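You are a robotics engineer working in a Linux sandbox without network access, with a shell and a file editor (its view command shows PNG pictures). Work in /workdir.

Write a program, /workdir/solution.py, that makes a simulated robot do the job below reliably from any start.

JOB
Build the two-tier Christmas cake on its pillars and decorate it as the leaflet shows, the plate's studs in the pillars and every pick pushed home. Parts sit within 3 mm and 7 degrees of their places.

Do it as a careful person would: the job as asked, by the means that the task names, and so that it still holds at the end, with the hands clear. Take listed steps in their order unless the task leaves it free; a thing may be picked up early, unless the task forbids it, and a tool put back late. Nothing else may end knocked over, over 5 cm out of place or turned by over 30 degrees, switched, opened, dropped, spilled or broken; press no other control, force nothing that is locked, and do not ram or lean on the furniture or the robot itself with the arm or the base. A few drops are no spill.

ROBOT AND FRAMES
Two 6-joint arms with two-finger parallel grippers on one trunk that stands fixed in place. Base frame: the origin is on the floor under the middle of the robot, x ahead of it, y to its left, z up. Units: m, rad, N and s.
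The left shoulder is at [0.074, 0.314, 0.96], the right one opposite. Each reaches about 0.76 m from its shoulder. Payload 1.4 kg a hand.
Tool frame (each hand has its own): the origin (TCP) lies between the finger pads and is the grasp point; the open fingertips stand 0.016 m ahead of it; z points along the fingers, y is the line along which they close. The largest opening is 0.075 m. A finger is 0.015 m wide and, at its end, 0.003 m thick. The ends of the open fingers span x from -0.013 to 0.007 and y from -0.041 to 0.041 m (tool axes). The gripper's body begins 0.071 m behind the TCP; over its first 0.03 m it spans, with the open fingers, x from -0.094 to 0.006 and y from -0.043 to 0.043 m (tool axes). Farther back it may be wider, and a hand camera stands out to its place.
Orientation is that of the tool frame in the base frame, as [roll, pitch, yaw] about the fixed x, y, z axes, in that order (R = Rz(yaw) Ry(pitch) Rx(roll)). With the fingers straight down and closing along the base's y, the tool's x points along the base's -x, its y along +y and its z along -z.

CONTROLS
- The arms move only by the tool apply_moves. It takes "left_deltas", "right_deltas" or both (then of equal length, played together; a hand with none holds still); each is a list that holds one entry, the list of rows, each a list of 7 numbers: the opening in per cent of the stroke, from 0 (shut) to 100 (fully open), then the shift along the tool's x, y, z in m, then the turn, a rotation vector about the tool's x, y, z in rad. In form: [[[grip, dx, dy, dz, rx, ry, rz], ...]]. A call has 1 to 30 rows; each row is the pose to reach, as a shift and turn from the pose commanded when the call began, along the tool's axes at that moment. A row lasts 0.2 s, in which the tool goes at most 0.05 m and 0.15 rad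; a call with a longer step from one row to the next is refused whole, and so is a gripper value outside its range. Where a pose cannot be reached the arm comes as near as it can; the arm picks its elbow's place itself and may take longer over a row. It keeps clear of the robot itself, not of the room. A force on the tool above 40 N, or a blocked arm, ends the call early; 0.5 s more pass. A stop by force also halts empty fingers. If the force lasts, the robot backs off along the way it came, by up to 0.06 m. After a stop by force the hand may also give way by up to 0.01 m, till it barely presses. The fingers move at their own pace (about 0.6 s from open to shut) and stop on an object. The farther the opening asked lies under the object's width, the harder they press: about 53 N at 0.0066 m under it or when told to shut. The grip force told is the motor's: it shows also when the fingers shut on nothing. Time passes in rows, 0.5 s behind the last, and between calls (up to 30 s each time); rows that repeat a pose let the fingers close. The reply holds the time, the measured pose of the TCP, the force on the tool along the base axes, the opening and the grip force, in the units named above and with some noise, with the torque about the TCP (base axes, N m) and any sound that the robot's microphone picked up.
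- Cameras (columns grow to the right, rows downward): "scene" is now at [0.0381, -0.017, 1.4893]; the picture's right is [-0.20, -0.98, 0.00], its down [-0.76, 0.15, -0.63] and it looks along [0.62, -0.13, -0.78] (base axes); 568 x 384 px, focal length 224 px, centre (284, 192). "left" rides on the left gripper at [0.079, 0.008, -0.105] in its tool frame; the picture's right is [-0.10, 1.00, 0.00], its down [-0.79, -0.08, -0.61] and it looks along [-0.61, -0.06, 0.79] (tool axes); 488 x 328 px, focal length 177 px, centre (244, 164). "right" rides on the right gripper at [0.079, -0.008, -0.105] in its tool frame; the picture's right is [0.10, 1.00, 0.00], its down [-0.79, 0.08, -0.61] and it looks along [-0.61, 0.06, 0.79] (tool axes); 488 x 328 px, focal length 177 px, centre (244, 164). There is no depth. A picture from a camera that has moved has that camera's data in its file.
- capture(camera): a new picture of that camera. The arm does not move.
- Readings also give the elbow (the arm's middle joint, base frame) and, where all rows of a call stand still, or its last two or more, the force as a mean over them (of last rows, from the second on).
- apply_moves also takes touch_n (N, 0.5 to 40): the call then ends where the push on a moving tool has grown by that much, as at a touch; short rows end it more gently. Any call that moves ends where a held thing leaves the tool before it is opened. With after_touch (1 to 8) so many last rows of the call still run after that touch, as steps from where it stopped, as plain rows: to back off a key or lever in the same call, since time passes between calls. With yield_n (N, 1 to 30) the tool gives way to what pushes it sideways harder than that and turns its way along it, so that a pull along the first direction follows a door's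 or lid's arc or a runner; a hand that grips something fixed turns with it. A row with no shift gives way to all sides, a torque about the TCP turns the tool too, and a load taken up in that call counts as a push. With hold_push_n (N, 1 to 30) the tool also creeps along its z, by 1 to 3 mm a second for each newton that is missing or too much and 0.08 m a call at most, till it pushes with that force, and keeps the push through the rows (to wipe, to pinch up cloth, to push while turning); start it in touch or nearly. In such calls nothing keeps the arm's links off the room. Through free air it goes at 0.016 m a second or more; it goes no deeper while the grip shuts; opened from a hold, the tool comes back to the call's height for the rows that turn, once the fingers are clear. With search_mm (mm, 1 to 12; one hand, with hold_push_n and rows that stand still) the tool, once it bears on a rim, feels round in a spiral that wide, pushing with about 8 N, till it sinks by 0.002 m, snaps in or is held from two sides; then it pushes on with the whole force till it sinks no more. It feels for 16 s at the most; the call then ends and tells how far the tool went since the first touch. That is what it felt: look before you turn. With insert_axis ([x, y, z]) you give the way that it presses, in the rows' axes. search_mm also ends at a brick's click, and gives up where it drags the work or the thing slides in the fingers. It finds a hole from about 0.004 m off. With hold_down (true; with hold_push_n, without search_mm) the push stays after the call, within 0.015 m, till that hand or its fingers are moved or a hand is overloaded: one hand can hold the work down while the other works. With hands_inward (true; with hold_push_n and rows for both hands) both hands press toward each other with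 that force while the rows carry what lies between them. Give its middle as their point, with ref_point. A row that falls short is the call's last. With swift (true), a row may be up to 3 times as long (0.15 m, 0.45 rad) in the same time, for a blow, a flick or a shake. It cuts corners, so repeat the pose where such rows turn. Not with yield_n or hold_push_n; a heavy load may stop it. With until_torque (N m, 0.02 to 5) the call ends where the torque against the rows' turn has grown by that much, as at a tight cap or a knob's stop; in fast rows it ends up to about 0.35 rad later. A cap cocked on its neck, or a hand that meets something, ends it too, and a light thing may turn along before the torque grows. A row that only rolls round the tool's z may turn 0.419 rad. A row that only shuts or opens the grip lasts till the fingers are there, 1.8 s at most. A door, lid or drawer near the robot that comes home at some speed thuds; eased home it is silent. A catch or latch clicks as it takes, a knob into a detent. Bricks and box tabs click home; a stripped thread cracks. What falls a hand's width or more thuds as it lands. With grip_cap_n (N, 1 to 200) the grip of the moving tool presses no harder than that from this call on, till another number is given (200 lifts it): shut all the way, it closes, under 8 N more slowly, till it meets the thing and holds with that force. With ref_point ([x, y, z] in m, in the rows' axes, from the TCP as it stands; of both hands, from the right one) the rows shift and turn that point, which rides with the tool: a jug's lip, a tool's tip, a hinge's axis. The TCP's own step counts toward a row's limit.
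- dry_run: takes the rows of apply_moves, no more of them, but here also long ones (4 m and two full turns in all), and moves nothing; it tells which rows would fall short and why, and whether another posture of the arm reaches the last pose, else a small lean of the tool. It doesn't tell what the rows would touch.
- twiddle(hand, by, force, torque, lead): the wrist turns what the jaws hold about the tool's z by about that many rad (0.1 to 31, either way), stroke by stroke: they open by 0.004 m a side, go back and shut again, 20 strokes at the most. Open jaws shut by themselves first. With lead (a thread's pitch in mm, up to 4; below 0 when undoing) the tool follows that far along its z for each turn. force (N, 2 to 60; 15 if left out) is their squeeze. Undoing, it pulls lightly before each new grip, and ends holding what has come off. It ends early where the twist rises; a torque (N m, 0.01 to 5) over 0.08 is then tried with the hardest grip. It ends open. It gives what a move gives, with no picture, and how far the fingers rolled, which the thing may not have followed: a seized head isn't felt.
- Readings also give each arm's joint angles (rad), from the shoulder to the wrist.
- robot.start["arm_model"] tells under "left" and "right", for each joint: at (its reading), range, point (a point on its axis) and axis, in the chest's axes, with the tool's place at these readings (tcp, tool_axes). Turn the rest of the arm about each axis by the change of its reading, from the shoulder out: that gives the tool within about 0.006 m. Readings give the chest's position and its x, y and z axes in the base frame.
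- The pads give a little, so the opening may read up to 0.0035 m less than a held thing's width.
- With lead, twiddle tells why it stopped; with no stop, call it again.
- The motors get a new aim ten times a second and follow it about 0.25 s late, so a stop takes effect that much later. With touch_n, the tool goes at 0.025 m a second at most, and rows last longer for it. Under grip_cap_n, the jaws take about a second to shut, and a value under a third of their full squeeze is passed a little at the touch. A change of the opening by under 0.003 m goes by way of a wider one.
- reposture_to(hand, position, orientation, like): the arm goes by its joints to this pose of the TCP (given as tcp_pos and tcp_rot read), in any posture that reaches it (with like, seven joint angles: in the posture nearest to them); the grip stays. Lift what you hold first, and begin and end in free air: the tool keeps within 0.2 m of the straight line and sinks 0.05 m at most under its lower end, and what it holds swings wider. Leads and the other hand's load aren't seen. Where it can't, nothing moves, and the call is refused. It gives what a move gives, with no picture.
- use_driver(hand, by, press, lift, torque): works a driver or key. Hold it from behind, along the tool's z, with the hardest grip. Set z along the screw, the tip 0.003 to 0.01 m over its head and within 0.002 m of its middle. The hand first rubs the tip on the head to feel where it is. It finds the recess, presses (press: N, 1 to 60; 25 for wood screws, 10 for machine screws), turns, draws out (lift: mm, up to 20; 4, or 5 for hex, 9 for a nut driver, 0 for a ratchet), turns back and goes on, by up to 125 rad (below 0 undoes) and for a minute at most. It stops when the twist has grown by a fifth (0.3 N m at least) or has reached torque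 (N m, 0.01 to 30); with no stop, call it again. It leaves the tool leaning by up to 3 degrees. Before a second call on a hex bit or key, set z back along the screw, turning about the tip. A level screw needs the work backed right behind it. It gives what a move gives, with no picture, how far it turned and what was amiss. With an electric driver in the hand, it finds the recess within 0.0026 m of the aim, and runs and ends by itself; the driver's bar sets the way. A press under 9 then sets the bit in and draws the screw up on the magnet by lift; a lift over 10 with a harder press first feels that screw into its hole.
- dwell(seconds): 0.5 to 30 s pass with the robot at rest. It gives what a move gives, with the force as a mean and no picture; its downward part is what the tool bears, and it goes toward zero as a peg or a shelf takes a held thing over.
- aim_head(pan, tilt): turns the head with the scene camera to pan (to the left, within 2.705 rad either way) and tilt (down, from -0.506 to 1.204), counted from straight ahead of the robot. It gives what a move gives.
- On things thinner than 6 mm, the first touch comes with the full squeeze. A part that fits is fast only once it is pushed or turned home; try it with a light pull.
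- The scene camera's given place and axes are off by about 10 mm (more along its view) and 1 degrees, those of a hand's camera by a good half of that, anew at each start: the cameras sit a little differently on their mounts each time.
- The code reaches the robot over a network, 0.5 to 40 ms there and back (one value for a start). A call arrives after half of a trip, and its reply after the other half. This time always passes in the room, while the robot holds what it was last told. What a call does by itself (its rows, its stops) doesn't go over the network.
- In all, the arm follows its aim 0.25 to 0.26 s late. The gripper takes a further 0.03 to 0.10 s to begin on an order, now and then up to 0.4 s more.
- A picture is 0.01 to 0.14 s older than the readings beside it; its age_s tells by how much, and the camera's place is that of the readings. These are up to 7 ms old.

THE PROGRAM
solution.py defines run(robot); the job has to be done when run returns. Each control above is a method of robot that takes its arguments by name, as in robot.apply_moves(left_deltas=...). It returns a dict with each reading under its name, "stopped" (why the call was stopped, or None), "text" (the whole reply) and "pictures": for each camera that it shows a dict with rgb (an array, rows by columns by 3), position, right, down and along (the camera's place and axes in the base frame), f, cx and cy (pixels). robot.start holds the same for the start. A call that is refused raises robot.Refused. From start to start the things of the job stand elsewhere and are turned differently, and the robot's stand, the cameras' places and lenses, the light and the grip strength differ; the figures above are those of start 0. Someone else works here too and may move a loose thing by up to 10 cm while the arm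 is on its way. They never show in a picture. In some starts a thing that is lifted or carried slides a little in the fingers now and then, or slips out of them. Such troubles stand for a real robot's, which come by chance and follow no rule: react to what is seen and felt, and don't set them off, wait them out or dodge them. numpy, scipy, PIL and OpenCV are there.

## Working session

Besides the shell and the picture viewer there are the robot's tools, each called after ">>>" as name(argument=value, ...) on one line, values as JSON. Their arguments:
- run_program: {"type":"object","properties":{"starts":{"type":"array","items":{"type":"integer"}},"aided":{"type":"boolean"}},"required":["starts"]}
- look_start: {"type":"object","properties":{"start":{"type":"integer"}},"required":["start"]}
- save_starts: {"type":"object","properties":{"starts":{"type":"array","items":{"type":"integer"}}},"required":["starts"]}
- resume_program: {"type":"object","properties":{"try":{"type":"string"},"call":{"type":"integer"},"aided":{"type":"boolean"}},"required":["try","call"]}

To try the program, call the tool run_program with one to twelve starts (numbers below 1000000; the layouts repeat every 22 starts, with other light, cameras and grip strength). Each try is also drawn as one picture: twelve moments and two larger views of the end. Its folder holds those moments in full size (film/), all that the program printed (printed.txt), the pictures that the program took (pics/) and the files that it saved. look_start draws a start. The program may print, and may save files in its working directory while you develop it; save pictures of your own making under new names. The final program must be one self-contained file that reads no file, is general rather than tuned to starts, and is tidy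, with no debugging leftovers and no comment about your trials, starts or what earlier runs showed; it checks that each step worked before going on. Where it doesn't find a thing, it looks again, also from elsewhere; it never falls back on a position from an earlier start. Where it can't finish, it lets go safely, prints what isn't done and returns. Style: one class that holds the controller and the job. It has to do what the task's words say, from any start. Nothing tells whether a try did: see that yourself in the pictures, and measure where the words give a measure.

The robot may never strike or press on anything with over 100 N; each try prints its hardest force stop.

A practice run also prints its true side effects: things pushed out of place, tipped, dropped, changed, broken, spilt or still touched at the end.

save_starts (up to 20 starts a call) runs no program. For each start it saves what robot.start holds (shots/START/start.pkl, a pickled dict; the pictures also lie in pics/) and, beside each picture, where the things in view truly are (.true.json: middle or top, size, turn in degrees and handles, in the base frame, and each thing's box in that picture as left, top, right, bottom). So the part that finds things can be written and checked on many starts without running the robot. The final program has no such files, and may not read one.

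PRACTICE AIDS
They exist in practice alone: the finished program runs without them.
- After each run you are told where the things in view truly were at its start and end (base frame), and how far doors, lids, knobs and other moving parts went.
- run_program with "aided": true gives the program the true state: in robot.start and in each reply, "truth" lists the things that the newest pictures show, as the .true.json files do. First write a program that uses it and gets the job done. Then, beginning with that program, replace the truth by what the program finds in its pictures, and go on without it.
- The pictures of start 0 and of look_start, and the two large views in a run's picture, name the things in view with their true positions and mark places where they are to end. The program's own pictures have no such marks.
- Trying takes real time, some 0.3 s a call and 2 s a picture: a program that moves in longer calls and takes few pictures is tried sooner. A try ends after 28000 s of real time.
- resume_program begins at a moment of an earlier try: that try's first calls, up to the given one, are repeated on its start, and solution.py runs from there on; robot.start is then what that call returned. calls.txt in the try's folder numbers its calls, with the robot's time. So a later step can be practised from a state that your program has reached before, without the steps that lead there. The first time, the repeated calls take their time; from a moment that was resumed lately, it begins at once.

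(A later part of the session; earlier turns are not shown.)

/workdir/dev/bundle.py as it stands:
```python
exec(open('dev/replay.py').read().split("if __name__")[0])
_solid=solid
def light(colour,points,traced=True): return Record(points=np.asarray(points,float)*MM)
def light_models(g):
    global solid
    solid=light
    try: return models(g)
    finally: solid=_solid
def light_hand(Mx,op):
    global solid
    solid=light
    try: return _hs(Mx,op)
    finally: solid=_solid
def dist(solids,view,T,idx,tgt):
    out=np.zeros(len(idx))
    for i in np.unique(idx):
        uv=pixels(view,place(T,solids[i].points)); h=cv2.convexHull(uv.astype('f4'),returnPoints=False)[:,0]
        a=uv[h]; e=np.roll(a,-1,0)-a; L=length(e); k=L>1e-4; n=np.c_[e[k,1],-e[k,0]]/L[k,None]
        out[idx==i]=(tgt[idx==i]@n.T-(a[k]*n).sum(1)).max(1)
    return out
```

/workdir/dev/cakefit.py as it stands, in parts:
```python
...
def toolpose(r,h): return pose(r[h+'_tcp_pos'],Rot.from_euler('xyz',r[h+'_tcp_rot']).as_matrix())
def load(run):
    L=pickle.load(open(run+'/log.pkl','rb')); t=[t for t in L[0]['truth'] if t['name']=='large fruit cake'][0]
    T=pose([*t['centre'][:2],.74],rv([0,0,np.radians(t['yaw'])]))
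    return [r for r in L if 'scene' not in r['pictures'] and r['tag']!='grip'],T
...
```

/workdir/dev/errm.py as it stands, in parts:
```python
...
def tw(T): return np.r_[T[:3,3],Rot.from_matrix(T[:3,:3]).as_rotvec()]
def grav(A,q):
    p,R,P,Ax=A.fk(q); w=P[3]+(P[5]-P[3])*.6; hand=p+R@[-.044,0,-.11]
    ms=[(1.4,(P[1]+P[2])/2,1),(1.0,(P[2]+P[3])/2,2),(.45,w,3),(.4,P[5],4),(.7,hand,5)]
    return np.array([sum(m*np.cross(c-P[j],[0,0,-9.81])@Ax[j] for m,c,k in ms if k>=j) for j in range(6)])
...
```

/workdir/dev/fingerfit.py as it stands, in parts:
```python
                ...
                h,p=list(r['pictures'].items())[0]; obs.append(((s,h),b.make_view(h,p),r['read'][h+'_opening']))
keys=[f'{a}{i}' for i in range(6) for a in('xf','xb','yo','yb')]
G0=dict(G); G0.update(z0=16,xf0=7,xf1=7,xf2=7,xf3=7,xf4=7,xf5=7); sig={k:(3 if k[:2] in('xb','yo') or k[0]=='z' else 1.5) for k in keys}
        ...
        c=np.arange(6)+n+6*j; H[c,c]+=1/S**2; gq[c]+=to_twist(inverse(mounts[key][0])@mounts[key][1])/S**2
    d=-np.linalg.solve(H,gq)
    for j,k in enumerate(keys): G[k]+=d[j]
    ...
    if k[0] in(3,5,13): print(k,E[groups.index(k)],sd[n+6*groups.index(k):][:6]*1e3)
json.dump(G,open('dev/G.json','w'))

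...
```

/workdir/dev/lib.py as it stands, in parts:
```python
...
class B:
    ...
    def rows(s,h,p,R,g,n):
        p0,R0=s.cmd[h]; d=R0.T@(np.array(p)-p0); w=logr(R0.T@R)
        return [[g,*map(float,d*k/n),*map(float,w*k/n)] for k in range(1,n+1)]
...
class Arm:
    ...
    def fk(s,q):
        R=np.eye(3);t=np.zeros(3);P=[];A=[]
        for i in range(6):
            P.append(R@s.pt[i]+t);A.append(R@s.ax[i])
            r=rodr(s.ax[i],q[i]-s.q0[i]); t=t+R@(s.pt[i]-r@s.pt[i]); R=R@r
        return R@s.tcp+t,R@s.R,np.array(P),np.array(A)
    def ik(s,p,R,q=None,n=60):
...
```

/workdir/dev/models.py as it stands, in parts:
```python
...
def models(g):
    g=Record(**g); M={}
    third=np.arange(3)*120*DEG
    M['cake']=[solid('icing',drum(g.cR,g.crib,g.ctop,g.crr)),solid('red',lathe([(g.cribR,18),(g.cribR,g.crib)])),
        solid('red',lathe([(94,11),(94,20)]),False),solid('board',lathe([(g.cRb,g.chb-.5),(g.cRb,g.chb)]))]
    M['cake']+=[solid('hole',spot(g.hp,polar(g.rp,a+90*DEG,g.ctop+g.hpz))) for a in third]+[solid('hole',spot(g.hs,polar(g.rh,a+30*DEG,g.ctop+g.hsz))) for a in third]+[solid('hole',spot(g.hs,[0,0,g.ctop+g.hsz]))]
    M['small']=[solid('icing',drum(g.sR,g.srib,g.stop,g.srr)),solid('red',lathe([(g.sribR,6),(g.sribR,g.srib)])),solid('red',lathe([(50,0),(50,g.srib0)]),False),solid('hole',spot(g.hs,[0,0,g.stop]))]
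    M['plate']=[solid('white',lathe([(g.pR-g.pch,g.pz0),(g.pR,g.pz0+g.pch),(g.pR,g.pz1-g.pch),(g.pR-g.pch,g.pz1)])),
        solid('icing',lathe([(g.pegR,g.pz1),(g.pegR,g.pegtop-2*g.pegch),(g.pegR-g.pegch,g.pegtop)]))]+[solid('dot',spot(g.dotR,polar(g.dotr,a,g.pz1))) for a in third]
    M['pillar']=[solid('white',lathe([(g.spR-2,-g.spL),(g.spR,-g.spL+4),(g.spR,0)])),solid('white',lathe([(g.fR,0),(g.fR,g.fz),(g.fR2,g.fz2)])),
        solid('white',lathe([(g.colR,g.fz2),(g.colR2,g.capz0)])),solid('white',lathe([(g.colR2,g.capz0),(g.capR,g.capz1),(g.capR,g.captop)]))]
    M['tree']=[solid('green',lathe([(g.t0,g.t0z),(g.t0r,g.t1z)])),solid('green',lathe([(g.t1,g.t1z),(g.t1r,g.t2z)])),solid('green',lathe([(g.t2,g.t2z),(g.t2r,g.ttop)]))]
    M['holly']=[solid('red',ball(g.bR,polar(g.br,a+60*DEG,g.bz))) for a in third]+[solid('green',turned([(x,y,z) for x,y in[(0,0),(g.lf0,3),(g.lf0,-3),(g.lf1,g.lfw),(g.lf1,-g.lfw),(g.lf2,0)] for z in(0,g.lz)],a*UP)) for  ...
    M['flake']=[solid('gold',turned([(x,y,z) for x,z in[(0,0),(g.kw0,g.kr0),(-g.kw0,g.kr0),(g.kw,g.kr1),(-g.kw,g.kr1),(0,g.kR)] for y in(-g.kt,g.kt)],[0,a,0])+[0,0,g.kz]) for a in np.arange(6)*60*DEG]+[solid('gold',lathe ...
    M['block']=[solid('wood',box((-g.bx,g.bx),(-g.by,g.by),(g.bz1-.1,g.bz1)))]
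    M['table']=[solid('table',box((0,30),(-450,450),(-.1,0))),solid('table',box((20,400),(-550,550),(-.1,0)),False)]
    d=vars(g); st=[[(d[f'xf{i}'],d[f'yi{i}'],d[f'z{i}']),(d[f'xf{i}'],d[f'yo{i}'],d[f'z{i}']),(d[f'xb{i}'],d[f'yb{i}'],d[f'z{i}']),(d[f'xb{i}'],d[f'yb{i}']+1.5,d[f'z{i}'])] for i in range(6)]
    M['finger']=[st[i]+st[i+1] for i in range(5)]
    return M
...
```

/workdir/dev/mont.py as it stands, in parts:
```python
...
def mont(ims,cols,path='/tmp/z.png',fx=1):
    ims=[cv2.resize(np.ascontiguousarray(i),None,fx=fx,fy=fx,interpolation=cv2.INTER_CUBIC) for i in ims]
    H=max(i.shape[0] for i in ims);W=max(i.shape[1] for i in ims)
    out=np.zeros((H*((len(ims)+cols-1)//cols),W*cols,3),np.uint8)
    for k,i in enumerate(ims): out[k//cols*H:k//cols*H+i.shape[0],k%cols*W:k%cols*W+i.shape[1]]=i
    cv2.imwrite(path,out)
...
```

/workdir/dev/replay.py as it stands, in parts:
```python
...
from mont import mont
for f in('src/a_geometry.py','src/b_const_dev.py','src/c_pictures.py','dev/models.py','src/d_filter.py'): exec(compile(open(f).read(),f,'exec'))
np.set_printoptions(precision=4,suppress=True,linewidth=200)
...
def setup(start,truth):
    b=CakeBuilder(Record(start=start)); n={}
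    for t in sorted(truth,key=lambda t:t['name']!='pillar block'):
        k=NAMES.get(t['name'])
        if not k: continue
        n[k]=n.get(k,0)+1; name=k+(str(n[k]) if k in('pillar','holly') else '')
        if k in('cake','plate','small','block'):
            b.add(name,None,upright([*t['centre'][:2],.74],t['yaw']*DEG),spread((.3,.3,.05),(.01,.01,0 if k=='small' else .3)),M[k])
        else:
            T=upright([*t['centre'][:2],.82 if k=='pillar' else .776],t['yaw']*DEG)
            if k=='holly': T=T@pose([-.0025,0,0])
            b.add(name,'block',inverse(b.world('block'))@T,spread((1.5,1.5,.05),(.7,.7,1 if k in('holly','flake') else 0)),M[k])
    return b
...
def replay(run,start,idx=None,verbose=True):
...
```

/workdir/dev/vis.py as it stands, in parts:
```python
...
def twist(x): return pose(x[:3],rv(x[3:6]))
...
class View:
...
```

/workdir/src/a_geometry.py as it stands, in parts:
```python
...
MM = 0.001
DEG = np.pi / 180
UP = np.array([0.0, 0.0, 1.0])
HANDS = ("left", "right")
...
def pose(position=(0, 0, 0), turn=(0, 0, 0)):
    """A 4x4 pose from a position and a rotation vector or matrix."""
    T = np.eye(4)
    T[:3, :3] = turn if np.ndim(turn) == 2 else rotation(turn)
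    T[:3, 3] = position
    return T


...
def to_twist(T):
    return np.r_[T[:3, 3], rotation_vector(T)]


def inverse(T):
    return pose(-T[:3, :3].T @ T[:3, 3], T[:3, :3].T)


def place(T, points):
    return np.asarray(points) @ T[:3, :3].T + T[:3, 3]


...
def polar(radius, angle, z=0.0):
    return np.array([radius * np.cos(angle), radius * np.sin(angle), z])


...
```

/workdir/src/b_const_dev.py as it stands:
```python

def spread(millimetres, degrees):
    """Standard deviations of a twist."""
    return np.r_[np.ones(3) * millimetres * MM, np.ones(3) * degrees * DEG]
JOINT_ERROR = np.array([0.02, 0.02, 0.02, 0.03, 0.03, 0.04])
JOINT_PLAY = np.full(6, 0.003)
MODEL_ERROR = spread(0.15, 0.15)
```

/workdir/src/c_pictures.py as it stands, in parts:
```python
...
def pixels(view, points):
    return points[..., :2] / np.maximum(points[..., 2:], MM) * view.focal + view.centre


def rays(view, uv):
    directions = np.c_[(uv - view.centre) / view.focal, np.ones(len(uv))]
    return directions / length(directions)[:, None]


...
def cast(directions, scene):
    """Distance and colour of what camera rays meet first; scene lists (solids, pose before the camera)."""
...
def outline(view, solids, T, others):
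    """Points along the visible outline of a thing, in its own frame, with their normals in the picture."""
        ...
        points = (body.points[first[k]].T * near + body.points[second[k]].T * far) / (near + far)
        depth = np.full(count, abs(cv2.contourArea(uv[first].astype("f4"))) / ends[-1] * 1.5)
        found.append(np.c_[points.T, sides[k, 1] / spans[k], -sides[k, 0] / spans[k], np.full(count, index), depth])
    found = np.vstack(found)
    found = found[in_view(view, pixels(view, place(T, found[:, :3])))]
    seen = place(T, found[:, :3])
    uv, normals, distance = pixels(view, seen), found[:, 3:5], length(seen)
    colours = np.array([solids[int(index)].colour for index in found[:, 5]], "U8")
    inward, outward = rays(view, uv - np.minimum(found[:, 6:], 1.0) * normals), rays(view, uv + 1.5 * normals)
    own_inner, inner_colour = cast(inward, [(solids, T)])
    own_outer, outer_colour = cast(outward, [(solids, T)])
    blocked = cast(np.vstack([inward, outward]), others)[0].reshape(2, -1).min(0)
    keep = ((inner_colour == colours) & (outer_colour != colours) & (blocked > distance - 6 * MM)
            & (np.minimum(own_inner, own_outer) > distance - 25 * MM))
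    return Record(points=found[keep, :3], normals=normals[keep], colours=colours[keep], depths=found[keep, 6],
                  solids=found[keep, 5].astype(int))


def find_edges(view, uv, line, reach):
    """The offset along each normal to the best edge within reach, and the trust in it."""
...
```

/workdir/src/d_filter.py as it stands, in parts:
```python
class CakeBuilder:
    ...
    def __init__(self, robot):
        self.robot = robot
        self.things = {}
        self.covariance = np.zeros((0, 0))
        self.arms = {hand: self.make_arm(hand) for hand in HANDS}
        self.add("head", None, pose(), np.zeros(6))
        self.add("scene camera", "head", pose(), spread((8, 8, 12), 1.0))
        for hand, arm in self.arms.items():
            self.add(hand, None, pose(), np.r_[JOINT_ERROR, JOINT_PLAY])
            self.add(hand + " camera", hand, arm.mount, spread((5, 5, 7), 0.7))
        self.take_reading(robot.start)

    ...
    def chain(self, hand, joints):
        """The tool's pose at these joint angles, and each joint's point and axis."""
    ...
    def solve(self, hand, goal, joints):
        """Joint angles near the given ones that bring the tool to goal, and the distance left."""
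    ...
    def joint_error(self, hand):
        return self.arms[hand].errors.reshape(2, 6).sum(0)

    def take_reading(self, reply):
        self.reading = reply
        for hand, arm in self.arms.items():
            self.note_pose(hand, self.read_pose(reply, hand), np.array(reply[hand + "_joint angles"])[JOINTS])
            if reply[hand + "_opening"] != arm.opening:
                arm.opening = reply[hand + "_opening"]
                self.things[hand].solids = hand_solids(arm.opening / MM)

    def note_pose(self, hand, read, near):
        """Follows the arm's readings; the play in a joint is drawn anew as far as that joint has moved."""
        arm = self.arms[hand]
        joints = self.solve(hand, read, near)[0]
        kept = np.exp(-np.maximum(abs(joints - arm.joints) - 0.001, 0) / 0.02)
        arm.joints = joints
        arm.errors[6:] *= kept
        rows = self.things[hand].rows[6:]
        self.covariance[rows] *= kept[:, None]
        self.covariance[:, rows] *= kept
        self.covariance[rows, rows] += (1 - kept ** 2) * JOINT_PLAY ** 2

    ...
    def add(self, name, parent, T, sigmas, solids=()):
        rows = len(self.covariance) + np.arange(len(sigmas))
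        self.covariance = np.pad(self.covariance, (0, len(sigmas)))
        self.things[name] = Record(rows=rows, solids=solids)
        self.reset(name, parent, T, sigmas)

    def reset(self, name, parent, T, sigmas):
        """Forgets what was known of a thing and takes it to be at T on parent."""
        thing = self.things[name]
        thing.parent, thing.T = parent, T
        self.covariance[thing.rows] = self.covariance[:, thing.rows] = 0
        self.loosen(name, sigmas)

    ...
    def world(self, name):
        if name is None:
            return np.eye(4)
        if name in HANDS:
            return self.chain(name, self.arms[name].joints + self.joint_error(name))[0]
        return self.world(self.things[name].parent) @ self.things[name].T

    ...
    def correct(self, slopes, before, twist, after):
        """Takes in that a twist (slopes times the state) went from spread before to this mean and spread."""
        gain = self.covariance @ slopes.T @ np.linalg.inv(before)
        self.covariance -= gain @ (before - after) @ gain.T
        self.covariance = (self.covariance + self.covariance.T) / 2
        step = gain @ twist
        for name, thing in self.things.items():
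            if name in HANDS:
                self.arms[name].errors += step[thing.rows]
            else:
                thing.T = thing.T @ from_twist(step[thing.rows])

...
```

```bash
cd /workdir; python3 - <<'E'
import json,numpy as np
G=json.load(open('dev/G.json'))
for i,(z,xb,yi,yo) in enumerate([(16,-3,0,2.5),(13,-7,0,3.5),(-9,-23,0,7),(-20,-36,1,11),(-36,-55,2.5,17.8),(-50,-62,3,23)]):
    G.update({f'z{i}':z,f'xf{i}':6.7,f'xb{i}':xb,f'yi{i}':yi,f'yo{i}':yo,f'yb{i}':yi})
json.dump(G,open('dev/G.json','w'))
s=open('dev/fingerfit.py').read().replace("for a in('xf','xb','yo','yb')]","for a in('xf','xb','yo','yb')]+['z0','z2']").replace("z0=.01,","z0=1,")
s=s.replace("    d=-np.linalg.solve(H,gq)","""    A=np.zeros((6,len(H)))
    for j in range(len(groups)): A[:,n+6*j:n+6*j+6]=np.diag(1/S/.02/len(groups))
    e=np.mean([to_twist(inverse(a)@b) for a,b in mounts.values()],0)/S/.02; H+=A.T@A; gq+=A.T@e
    d=-np.linalg.solve(H,gq)""")
s+='''
ims=[]
for key,v,op in [o for o in obs if o[0] in((5,'right'),(5,'left'))][-6:]:
    T=inverse(mounts[key][1]); line=outline(v,_hs(Mx,op),T,[]); uv=pixels(v,place(T,line.points)); off,w=find_edges(v,uv,line,2.5); k=8
    im=cv2.resize((255*(v.image/255)**.7)[...,::-1].astype('u1'),None,fx=k,fy=k,interpolation=cv2.INTER_CUBIC)
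    for u,o,n_,w_ in zip(uv,off,line.normals,w):
        cv2.circle(im,tuple(((u+.5)*k).astype(int)),2,(255,0,0),-1)
        if w_>.3: cv2.circle(im,tuple(((u+o*n_+.5)*k).astype(int)),1,(0,255,0),-1)
    ims.append(im[130*k:185*k,180*k:310*k])
mont(ims[::2]+ims[-1:],2,'/tmp/z.png',.8)
'''
open('dev/fingerfit.py','w').write(s)
E
python3 dev/fingerfit.py | tail -19
```

```text
9 0.8695342606948674 0.564625850340136 0.1474249586337919
xf0=7.3±0.1 xb0=-1.0±2.0 yo0=2.5±3.0 yb0=-0.1±0.1 xf1=7.5±0.1 xb1=-3.6±0.2 yo1=2.6±0.0 yb1=-0.2±0.0 xf2=6.7±0.1 xb2=-21.3±0.2 yo2=6.3±0.1 yb2=0.3±0.0 xf3=8.2±0.1 xb3=-31.9±0.3 yo3=9.1±0.1 yb3=0.9±0.1 xf4=7.8±0.1 xb4=-55.0±3.0 yo4=16.4±0.1 yb4=2.5±1.5 xf5=7.5±0.1 xb5=-62.0±3.0 yo5=22.6±0.1 yb5=3.0±1.5 z0=13.4±0.1 z2=-5.7±0.1
[ 0.1  1.1 -1.9 -0.9  0.1  0.2] [3.4 3.6 5.9 5.6 4.7 6.6]
(3, 'left') [-1.  -5.1 -6.9 -5.2  0.9 10.5] [0.2 0.2 0.1 1.4 1.4 0.8]
(3, 'right') [-1.3  1.3 -9.   2.6  4.7 -0.9] [0.2 0.2 0.1 1.5 1.5 0.8]
(5, 'left') [ 6.4  2.7 -9.7 -9.1 -2.   8. ] [0.2 0.2 0.1 1.2 1.2 0.6]
(5, 'right') [  7.4  -2.2   1.8 -12.9 -10.9   6.1] [0.1 0.1 0.1 1.1 1.  0.6]
(13, 'left') [ -2.9  -0.9   2.2  -1.6   2.7 -16.4] [0.2 0.1 0.1 1.2 1.2 0.7]
(13, 'right') [-3.6 -3.5 -2.1  3.8  1.5  1.4] [0.2 0.2 0.1 1.5 1.4 0.8]
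(5, 'left') 0.0502 0.57 0.87 [50.7 46.  42.9] [143.2 135.2 128.6]
(5, 'left') 0.0251 0.54 0.82 [42.2 36.  31.9] [71.7 65.4 59.2]
1 -1 1 [ 0.05  0.11  0.08  0.2   0.3   0.28 -0.16 -0.37 -0.12  0.01 -0.04 -0.04 -0.07 -0.07 -0.    0.03]
1 -1 0 [ 0.07 -0.01  0.01  0.09  0.01  0.15 -0.05  0.03  0.05   nan   nan   nan   nan   nan   nan   nan]
1 1 1 [ 0.05 -0.14 -0.06 -0.02  0.03  0.1  -0.37 -0.52 -0.07  0.09  0.06  0.01 -0.02 -0.03 -0.03 -0.02]
1 1 0 [-0.01 -0.06  0.01  0.09  0.04  0.04 -0.09 -0.04  0.02  0.7    nan   nan   nan   nan   nan   nan]
0 -1 1 [-0.04  0.02  0.06  0.12  0.17  0.27 -0.26 -0.42 -0.05  0.13  0.07 -0.   -0.04 -0.04 -0.01 -0.01]
0 -1 0 [ 0.02 -0.05  0.06  0.14  0.09  0.22 -0.08  0.    0.02  0.78   nan   nan   nan   nan   nan   nan]
0 1 1 [-0.02 -0.14 -0.04  0.07  0.14  0.29 -0.19 -0.43 -0.1   0.05  0.03  0.01 -0.05 -0.01 -0.02  0.02]
0 1 0 [ 0.02 -0.06  0.03  0.09  0.06  0.01 -0.04  0.02  0.08  1.08   nan   nan   nan   nan   nan   nan]
```

View /tmp/z.png

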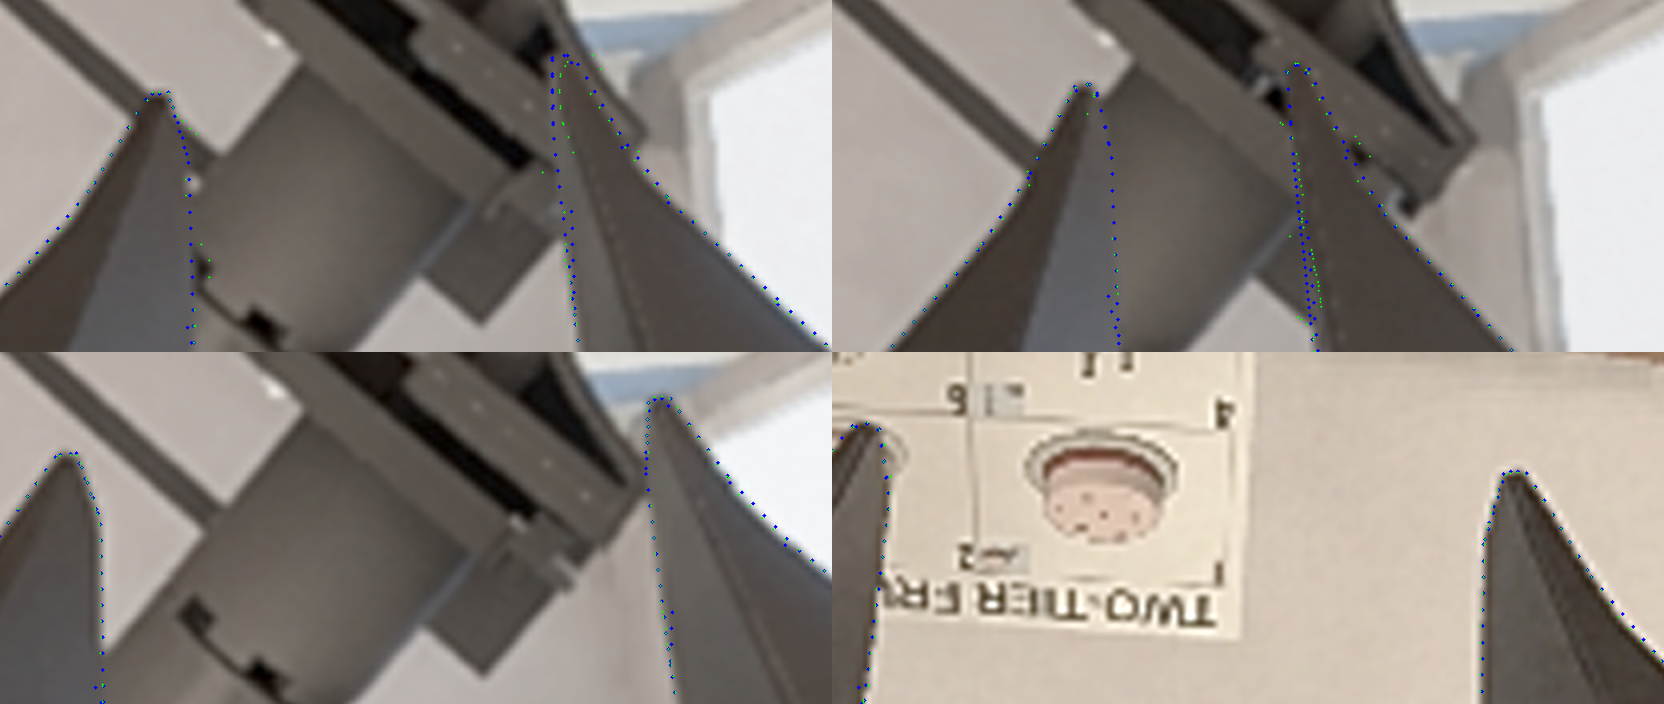

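```bash
cd /workdir; python3 - <<'E'
s=open('src/c_pictures.py').read()
old=s[s.index("    inward, outward = rays("):s.index("    return Record(points=found[keep")]
new='''    probes = np.vstack([rays(view, uv + gap * normals) for gap in (-np.minimum(found[:, 6:], 1.0), 0.1, 1.5)])
    own, shown = (column.reshape(3, -1) for column in cast(probes, [(solids, T)]))
    blocked = cast(probes, others)[0].reshape(3, -1).min(0)
    keep = ((shown[0] == colours) & (shown[1:] != colours).all(0) & (blocked > distance - 6 * MM)
            & (own.min(0) > distance - 25 * MM))
'''
s=s.replace(old,new); open('src/c_pictures.py','w').write(s)
import json,numpy as np
G=json.load(open('dev/G.json'))
for i,(z,xb,yi,yo) in enumerate([(16,-3,0,2.5),(4,-13,0,4.7),(-11,-26,0,7.3),(-22,-36,1,11.5),(-36,-55,2.5,17.8),(-50,-62,3,23)]):
    G.update({f'z{i}':z,f'xf{i}':7,f'xb{i}':xb,f'yi{i}':yi,f'yo{i}':yo,f'yb{i}':yi})
json.dump(G,open('dev/G.json','w'))
s=open('dev/fingerfit.py').read().replace("+['z0','z2']","+['z0','z2','z4']")
open('dev/fingerfit.py','w').write(s)
E
python3 dev/fingerfit.py | tail -19
```

```text
7 0.9418038413768842 0.680327868852459 0.09821940212992786
8 0.9423893338845069 0.6935483870967742 0.09773327409806143
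9 0.9418452968793962 0.6833333333333333 0.09790744632005044
xf0=6.8±0.1 xb0=-3.8±0.3 yo0=2.6±0.1 yb0=0.0±0.0 xf1=7.0±0.1 xb1=-15.6±0.3 yo1=4.7±0.1 yb1=0.1±0.0 xf2=6.8±0.1 xb2=-27.8±0.2 yo2=7.3±0.1 yb2=0.8±0.0 xf3=7.0±0.1 xb3=-39.0±1.0 yo3=12.0±0.1 yb3=1.6±0.2 xf4=6.9±0.1 xb4=-54.9±3.0 yo4=17.8±0.1 yb4=3.2±0.8 xf5=7.1±0.2 xb5=-62.0±3.0 yo5=23.6±0.2 yb5=3.0±1.5 z0=16.2±0.1 z2=-10.1±0.1 z4=-35.4±0.2
[ 0.1  0.   0.1 -0.   0.1  0.1] [3.3 3.7 5.9 5.6 4.5 6.6]
(3, 'left') [-1.  -6.3 -4.5 -3.9  0.9 10.1] [0.2 0.2 0.2 1.5 1.3 0.8]
(3, 'right') [-1.3  0.1 -6.7  3.2  4.6 -0. ] [0.2 0.2 0.2 1.6 1.4 0.8]
(5, 'left') [ 6.5  1.5 -7.4 -8.1 -2.7  7.4] [0.2 0.2 0.1 1.3 1.2 0.7]
(5, 'right') [  7.4  -3.4   4.1 -11.9 -10.5   6.2] [0.1 0.1 0.1 1.1 0.9 0.6]
(13, 'left') [ -2.8  -2.    4.5   0.    2.  -16.5] [0.2 0.1 0.1 1.3 1.1 0.7]
(13, 'right') [-3.9 -4.6  0.2  5.7  2.9  1.2] [0.2 0.2 0.2 1.5 1.3 0.8]
1 -1 1 [ 0.16  0.07  0.08  0.06  0.04  0.02  0.06 -0.04 -0.01 -0.03 -0.03 -0.02 -0.02 -0.01  0.03 -0.01]
1 -1 0 [ 0.07 -0.02 -0.02  0.04  0.04  0.03  0.02 -0.01 -0.03   nan   nan   nan   nan   nan   nan   nan]
1 1 1 [-0.06 -0.04 -0.08 -0.03 -0.07 -0.03 -0.02 -0.09 -0.04  0.    0.01 -0.01  0.01  0.    0.04 -0.02]
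1 1 0 [ 0.01 -0.04 -0.03  0.   -0.01  0.01 -0.04  0.01 -0.03   nan   nan   nan   nan   nan   nan   nan]
0 -1 1 [ 0.09  0.09  0.04  0.08  0.06  0.06  0.08 -0.01 -0.02  0.02 -0.01 -0.02 -0.03  0.    0.04 -0.06]
0 -1 0 [ 0.04  0.04 -0.04  0.05  0.11  0.03 -0.   -0.01  0.07   nan   nan   nan   nan   nan   nan   nan]
0 1 1 [-0.05 -0.05 -0.07 -0.11 -0.02  0.01  0.02 -0.01 -0.    0.06  0.02 -0.03 -0.    0.    0.01  0.02]
0 1 0 [-0.01 -0.03 -0.06  0.03  0.01 -0.04 -0.   -0.    0.08   nan   nan   nan   nan   nan   nan   nan]
```

```bash
cd /workdir; python3 - <<'E'
import json
G=json.load(open('dev/G.json'))
for i,(z,xb,yi,yo) in enumerate([(16.1,-3.9,0,2.6),(-10.1,-27.8,.6,7.3),(-50,-66,3.3,23.7)]):
    G.update({f'z{i}':z,f'xf{i}':6.9,f'xb{i}':xb,f'yi{i}':yi,f'yo{i}':yo,f'yb{i}':yi})
json.dump(G,open('dev/G.json','w'))
s=open('dev/models.py').read().replace("for i in range(6)]\n","for i in range(3)]\n").replace("st[i+1] for i in range(5)","st[i+1] for i in range(2)")
open('dev/models.py','w').write(s)
E
cat > dev/errm2.py <<'E'
exec(open('dev/errm.py').read().split("for run in(")[0])
FM={(3,'left'):[-1,-6.3,-4.5,-3.9,.9,10.1],(3,'right'):[-1.3,.1,-6.7,3.2,4.6,0],(5,'left'):[6.5,1.5,-7.4,-8.1,-2.7,7.4],(5,'right'):[7.4,-3.4,4.1,-11.9,-10.5,6.2],(13,'left'):[-2.8,-2,4.5,0,2,-16.5],(13,'right'):[-3.9,-4.6,.2,5.7,2.9,1.2]}
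for s in(3,5,13):
  run=f'007_start{s}'; st=pickle.load(open(f'runs/{run}/moves.pkl','rb'))[0]
  for h in('left','right'):
    A=Arm(st['arm_model'][h]); O=[o for o in out if o['run']==run and o['h']==h]
    p=st['pictures'][h]; M0=inv(toolpose(st,h))@View(p).T0
    for o in O:
        Tt=o['T0']@inv(M0); q=np.array(o['read'][h+'_joint angles'])[[0,1,3,4,5,6]]
        o['q']=A.ik(Tt[:3,3],Tt[:3,:3],q)[0]; o['g']=grav(A,o['q']); o['e']=A.ik(*o['cmd'],q)[0]-o['q']; o['L']=np.linalg.cholesky(o['H']).T
    for mode in('p','ph','pf','pw','phf'):
        def pred(x,o):
            q=o['q']+x[:6]+x[24:30]*np.tanh(o['e']/.004)
            if 'f' in mode: q=q+x[18:24]*o['g']
            p,R=A.fk(q)[:2]; C=pose(o['cake'][:3,3])
            return C@twist(x[12:18])@inv(C)@twist(x[30:36]*('w' in mode))@pose(p,R)@twist(x[6:12]*('h' in mode))@M0@twist(np.array(FM[s,h])*1e-3)
        sig=np.r_[[.03]*6,[.005]*3,[.015]*3,[.0004]*2,.0001,1e-4,1e-4,.006,[.02]*6,[.02]*6,[.005]*3,[.005]*3]
        def res(x): return np.r_[np.concatenate([o['L']@tw(inv(o['T'])@pred(x,o))/3 for o in O]),x/sig]
        r=least_squares(res,np.zeros(36),x_scale=sig,loss='soft_l1'); x=r.x
        E=[]
        for o in O:
            C=pose(o['cake'][:3,3]+[0,0,.08]); E.append(tw(inv(C)@o['T']@inv(pred(x,o))@C))
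        E=np.array(E); np.set_printoptions(precision=1)
        print(s,h,mode,'cost %.0f'%r.cost,'mad',np.median(abs(E[:,:3]),0)*1.5e3,'off',x[:6]*1e3,*(['hand',x[6:12]*1e3] if 'h' in mode else []),*(['flex',x[18:24]*1e3] if 'f' in mode else []),*(['w',x[30:36]*1e3] if 'w' in mode else []),*(['play',x[24:30]*1e3] if mode=='phf' else []))
E
time python3 dev/errm2.py
```

```text
3 left p cost 123 mad [1.  1.1 0.7] off [-11.3  -3.5   5.2  18.5  -8.8  47.8]
3 left ph cost 111 mad [1.  1.1 0.8] off [-11.2   3.7   2.5  17.9  -8.8  39.8] hand [-1.6 -0.5 -2.8  0.9  0.6 -6.3]
3 left pf cost 115 mad [0.9 1.  0.6] off [-10.7  -7.7 -16.   18.3  -7.9  49.2] flex [-0.   0.5  3.1  4.9  4.3 -0. ]
3 left pw cost 110 mad [1.  0.9 0.6] off [-3.5  3.6 13.2  3.7 -9.2 46.6] w [-1.5  6.6  7.4  3.1  3.9  0.8]
3 left phf cost 100 mad [0.9 1.2 0.6] off [-11.8  -4.5 -34.2  20.9  -9.6  38.8] hand [-1.7 -0.8 -1.3  0.8 -2.9 -6.1] flex [ 0.   0.7  5.3  8.8 15.4 -0. ] play [-3.9 -1.6 -1.4 -2.6 -2.6 -0.4]
3 right p cost 172 mad [1.1 1.3 0.6] off [-4.5 -3.8 11.  19.8  5.4  3.5]
3 right ph cost 141 mad [0.6 0.6 0.4] off [-5.2  8.7  5.8 21.8  2.6  1.7] hand [-1.7  0.5 -4.3  4.4 -5.9  0.2]
3 right pf cost 155 mad [0.9 1.2 0.7] off [-7.2  9.5 12.2 16.5  5.1  2.2] flex [ -0.    0.   -4.   17.  -14.8  -0. ]
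3 right pw cost 134 mad [0.8 1.4 0.6] off [-8.8  6.2 21.6  3.9  2.4  5.6] w [ 5.2 -6.3  6.1 -9.5 -1.3  0.6]
3 right phf cost 137 mad [0.7 0.6 0.6] off [ -6.7  11.1 -13.   20.4   2.4   1.9] hand [-1.8  0.5 -4.   4.5 -3.9  0.3] flex [-0.   0.1  2.1  4.1 -6.9 -0. ] play [-2.  -2.3 -1.  -2.3 -3.4 -4.7]
5 left p cost 145 mad [0.9 1.5 0.8] off [ -6.   -4.2   4.4 -18.9  -8.6   6.6]
5 left ph cost 108 mad [0.6 1.4 0.7] off [ -1.1   2.    3.4 -17.7  -7.9  13.1] hand [  0.3  -1.6  -4.7 -11.5  -3.7  -2.4]
5 left pf cost 112 mad [0.9 0.8 0.5] off [ -0.7 -42.4 -16.4 -15.5  -8.    8.5] flex [-0.   2.1  6.4  0.2 33.9 -0. ]
5 left pw cost 106 mad [0.5 1.4 0.7] off [ -4.1   9.9   5.2 -34.4 -13.3  13.5] w [-1.3 14.3  3.  12.8 -6.6  0.8]
5 left phf cost 92 mad [0.7 1.4 0.9] off [ -0.4 -38.5 -17.9 -16.6  -9.3  12.3] hand [ -0.2  -1.5  -1.4 -11.9  -5.7  -2.3] flex [-0.   2.1  6.5  1.3 36.6  0. ] play [-2.5 -1.3 -0.5 -0.8 -1.6 -4.3]
5 right p cost 120 mad [0.6 1.4 0.7] off [ -5.2  -7.5   7.3 -23.3  -7.7  -1.9]
5 right ph cost 92 mad [0.7 1.  0.5] off [ -5.8   5.3  -2.2 -15.6 -11.5  -2.1] hand [-0.7  0.8 -4.7  2.6 -3.8 -0.8]
5 right pf cost 109 mad [0.7 1.5 0.4] off [ -2.1 -31.6  19.8 -22.3  -7.8  -1.3] flex [-0.   1.4 -0.3  4.6 20.1  0. ]
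5 right pw cost 93 mad [0.6 1.2 0.6] off [ -5.4   2.3   6.9 -30.9 -10.   -0.5] w [-8.3 -5.1  4.8 -6.   1.9 -1.8]
5 right phf cost 86 mad [0.6 1.  0.5] off [ -4.  -18.5  16.2 -15.8 -11.5  -1.9] hand [-0.7  1.  -3.7  2.7 -6.2 -0.9] flex [ 0.   1.2 -0.8  1.2 18.4  0. ] play [-0.5 -1.3 -1.2 -1.3 -0.2  0.4]
13 left p cost 169 mad [1.  1.5 0.8] off [ 11.2 -14.6  15.9 -21.6  19.  -89.8]
13 left ph cost 147 mad [0.8 1.2 0.7] off [ 13.4  -4.   13.7 -27.8  21.7 -77.8] hand [-1.5  1.2 -4.9 -0.8  2.8  7.3]
13 left pf cost 152 mad [0.9 1.4 0.8] off [ 11.8 -24.   26.8 -27.2  19.9 -88.9] flex [ 0.   0.8 -2.4 13.1 17.1  0. ]
13 left pw cost 156 mad [1.2 1.2 0.6] off [  2.2   5.1  13.6 -36.9  17.5 -89.2] w [-6.4 -1.1  8.6  3.3  1.1  1.1]
13 left phf cost 146 mad [0.7 1.3 0.7] off [ 13.3 -11.5  19.5 -29.2  21.6 -77.6] hand [-1.3  1.1 -3.3 -1.   1.5  7.3] flex [ 0.   0.4 -1.1  7.5  9.4  0. ] play [-2.7 -1.9 -1.7 -1.9 -3.9 -5.2]
13 right p cost 368 mad [1.7 1.5 0.9] off [ -7.6 -10.8  17.7 -29.2 -24.4 -17. ]
13 right ph cost 330 mad [1.  1.  0.9] off [ -7.4   4.6   9.5 -24.8 -26.7 -13.1] hand [-2.8  1.2 -6.4  4.6 -3.3 -3.5]
13 right pf cost 327 mad [1.4 1.2 1.3] off [ -2.7 -43.9 -83.   -9.2 -21.5 -14.4] flex [ -0.    1.4  21.  -24.9  28.2  -0.1]
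13 right pw cost 335 mad [1.3 1.4 0.5] off [ -1.1  -1.3  22.7 -45.7 -27.8 -13.3] w [ -7.9 -13.4   7.6 -10.1   3.9  -1.7]
13 right phf cost 297 mad [1.1 1.1 1.2] off [ -5.8 -32.9 -98.8 -13.3 -25.3 -13.3] hand [-3.9  1.6 -4.6  3.7  1.8 -3.7] flex [  0.    1.1  25.  -33.6  23.6  -0. ] play [-2.6 -2.5 -2.6 -4.9 -5.7 -4.6]
real	1m46.120s
user	1m46.190s
sys	0m0.072s
```

```bash
cd /workdir; python3 - <<'E'
s=open('src/d_filter.py').read()
s=s.replace('''            self.add(hand, None, pose(), np.r_[JOINT_ERROR, JOINT_PLAY])
            self.add(hand + " camera", hand, arm.mount, spread((5, 5, 7), 0.7))''','''            self.add(hand + " arm", None, pose(), np.r_[JOINT_ERROR, JOINT_PLAY])
            self.things[hand + " arm"].hand = hand
            self.add(hand, hand + " arm", pose((-MM, 0, -4 * MM)), spread(2.5, 0.3))
            self.add(hand + " camera", hand, arm.mount, spread((4, 4, 6.5), 0.45))''')
s=s.replace('rows = self.things[hand].rows[6:]','rows = self.things[hand + " arm"].rows[6:]')
s=s.replace("Record(rows=rows, solids=solids)","Record(rows=rows, solids=solids, hand=None)")
s=s.replace('''        if name in HANDS:
            return self.chain(name, self.arms[name].joints + self.joint_error(name))[0]
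        return self.world(self.things[name].parent) @ self.things[name].T''','''        thing = self.things[name]
        return self.true_chain(thing.hand)[0] if thing.hand else self.world(thing.parent) @ thing.T''')
s=s.replace('''        if name in HANDS:
            _, points, axes = self.chain(name, self.arms[name].joints + self.joint_error(name))''','''        if thing.hand:
            _, points, axes = self.true_chain(thing.hand)''')
s=s.replace('''        for name, thing in self.things.items():
            if name in HANDS:
                self.arms[name].errors''','''        for thing in self.things.values():
            if thing.hand:
                self.arms[thing.hand].errors''')
s=s.replace('''    def take_reading(''','''    def true_chain(self, hand):
        return self.chain(hand, self.arms[hand].joints + self.joint_error(hand))

    def take_reading(''')
open('src/d_filter.py','w').write(s)
s=open('dev/models.py').read()
s=s.replace("polar(g.br,a+60*DEG,g.bz)","polar(g.br,a+g.ba*DEG,g.bz)").replace("for z in(0,g.lz)],a*UP))","for z in(0,g.lz)],(a+g.la*DEG)*UP))").replace("bR=5,","ba=30,la=-30,bR=4.7,").replace("polar(g.dotr,a,g.pz1)","polar(g.dotr,a+g.da*DEG,g.pz1)").replace("pR=68,","da=90,pR=68,")
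open('dev/models.py','w').write(s)
s=open('dev/replay.py').read().replace("            if k=='holly': T=T@pose([-.0025,0,0])\n","")
open('dev/replay.py','w').write(s)
E
python3 dev/replay.py 004_start5 5 "[8,11,15,16]"
```

```text
0 right 0.1s  right:139/0.95/2.1
1 right 0.0s  right:138/0.94/0.6
2 right 0.0s  right:139/0.91/0.3
3 right 0.0s  right:139/0.93/0.4
4 right 0.1s  right:139/0.99/0.2 cake:309/0.98/1.2 block:133/0.87/2.8 small:75/0.50/3.0 tree:31/0.94/1.6 flake:28/0.44/1.1 holly1:39/0.59/1.1 holly2:43/0.60/0.7 holly3:42/0.72/1.9 pillar1:47/0.81/1.1 pillar2:49/0.93/1.3 pillar3:54/0.81/1.3
5 right 0.1s  right:137/0.99/0.3 cake:347/0.92/4.0 block:111/1.00/1.7 small:34/0.53/2.3 tree:29/0.86/0.8 flake:36/0.45/1.1 holly2:22/0.68/0.3 holly3:57/0.72/0.5 pillar1:54/0.72/0.4 pillar2:57/0.86/0.2 pillar3:60/0.77/0.7
6 right 0.1s  right:137/0.94/0.4 cake:126/0.87/3.7 small:104/0.40/1.4
7 right 0.1s  right:137/0.96/0.3 small:164/0.86/7.7!
8 right 0.0s  right:131/0.82/0.3 cake:9/0.89/1.1 small:126/0.19/0.6!
9 right 0.1s  right:137/0.95/0.4 cake:89/0.99/2.6 small:51/0.69/1.8 plate:192/0.95/3.8
10 right 0.1s  right:137/0.95/0.3 cake:29/0.97/0.8 small:32/0.94/2.9 plate:218/0.92/3.6
11 right 0.1s  right:137/0.99/0.4 small:87/0.68/1.4 plate:301/0.88/4.9
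12 right 0.1s  right:137/0.87/0.2 cake:28/0.83/1.5 small:68/0.63/1.6 plate:195/0.93/3.2
13 left 0.2s  left:118/0.93/2.1 cake:181/0.97/0.7 block:159/0.91/3.1 small:48/0.48/1.5 plate:12/0.58/0.7 tree:28/1.00/2.5 flake:32/0.68/0.7 holly1:47/0.51/1.5 holly2:47/0.47/1.3 holly3:37/0.55/1.6 pillar1:22/0.95/1.9 pillar2:44/0.95/1.8 pillar3:43/0.95/2.1
14 left 0.1s  left:118/0.89/0.4 cake:182/0.82/1.5 block:159/0.68/2.4 small:28/0.71/0.7 tree:19/0.58/1.2 flake:45/0.65/1.4 holly1:63/0.50/3.3 holly2:61/0.48/2.5 holly3:46/0.48/1.4
15 left 0.1s  left:118/0.98/0.6 cake:240/0.81/2.1 block:142/0.65/2.0 tree:62/0.98/2.5 flake:71/0.67/0.8 holly1:87/0.49/0.9 holly2:82/0.59/0.9 holly3:74/0.55/1.1 pillar1:49/0.85/0.8 pillar2:69/0.82/0.8 pillar3:58/0.70/0.6
16 left 0.2s  left:118/0.50/0.4 cake:180/0.90/2.5 block:208/0.96/5.2 tree:59/0.95/1.2 flake:81/0.63/2.6 holly1:114/0.54/1.8 holly2:83/0.52/1.9 holly3:79/0.62/1.5 pillar1:53/0.91/1.3 pillar2:72/0.83/0.5 pillar3:45/0.70/0.5
17 left 0.1s  left:117/0.54/0.1 cake:75/0.84/3.0 tree:38/0.97/3.3 flake:89/0.20/1.8! pillar1:112/0.81/0.8 pillar2:110/0.95/1.2 pillar3:94/0.81/0.9
18 left 0.1s  left:117/1.00/0.2 cake:40/0.94/3.5 pillar1:68/0.66/2.3 pillar2:77/0.81/2.3 pillar3:91/0.72/1.3
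```

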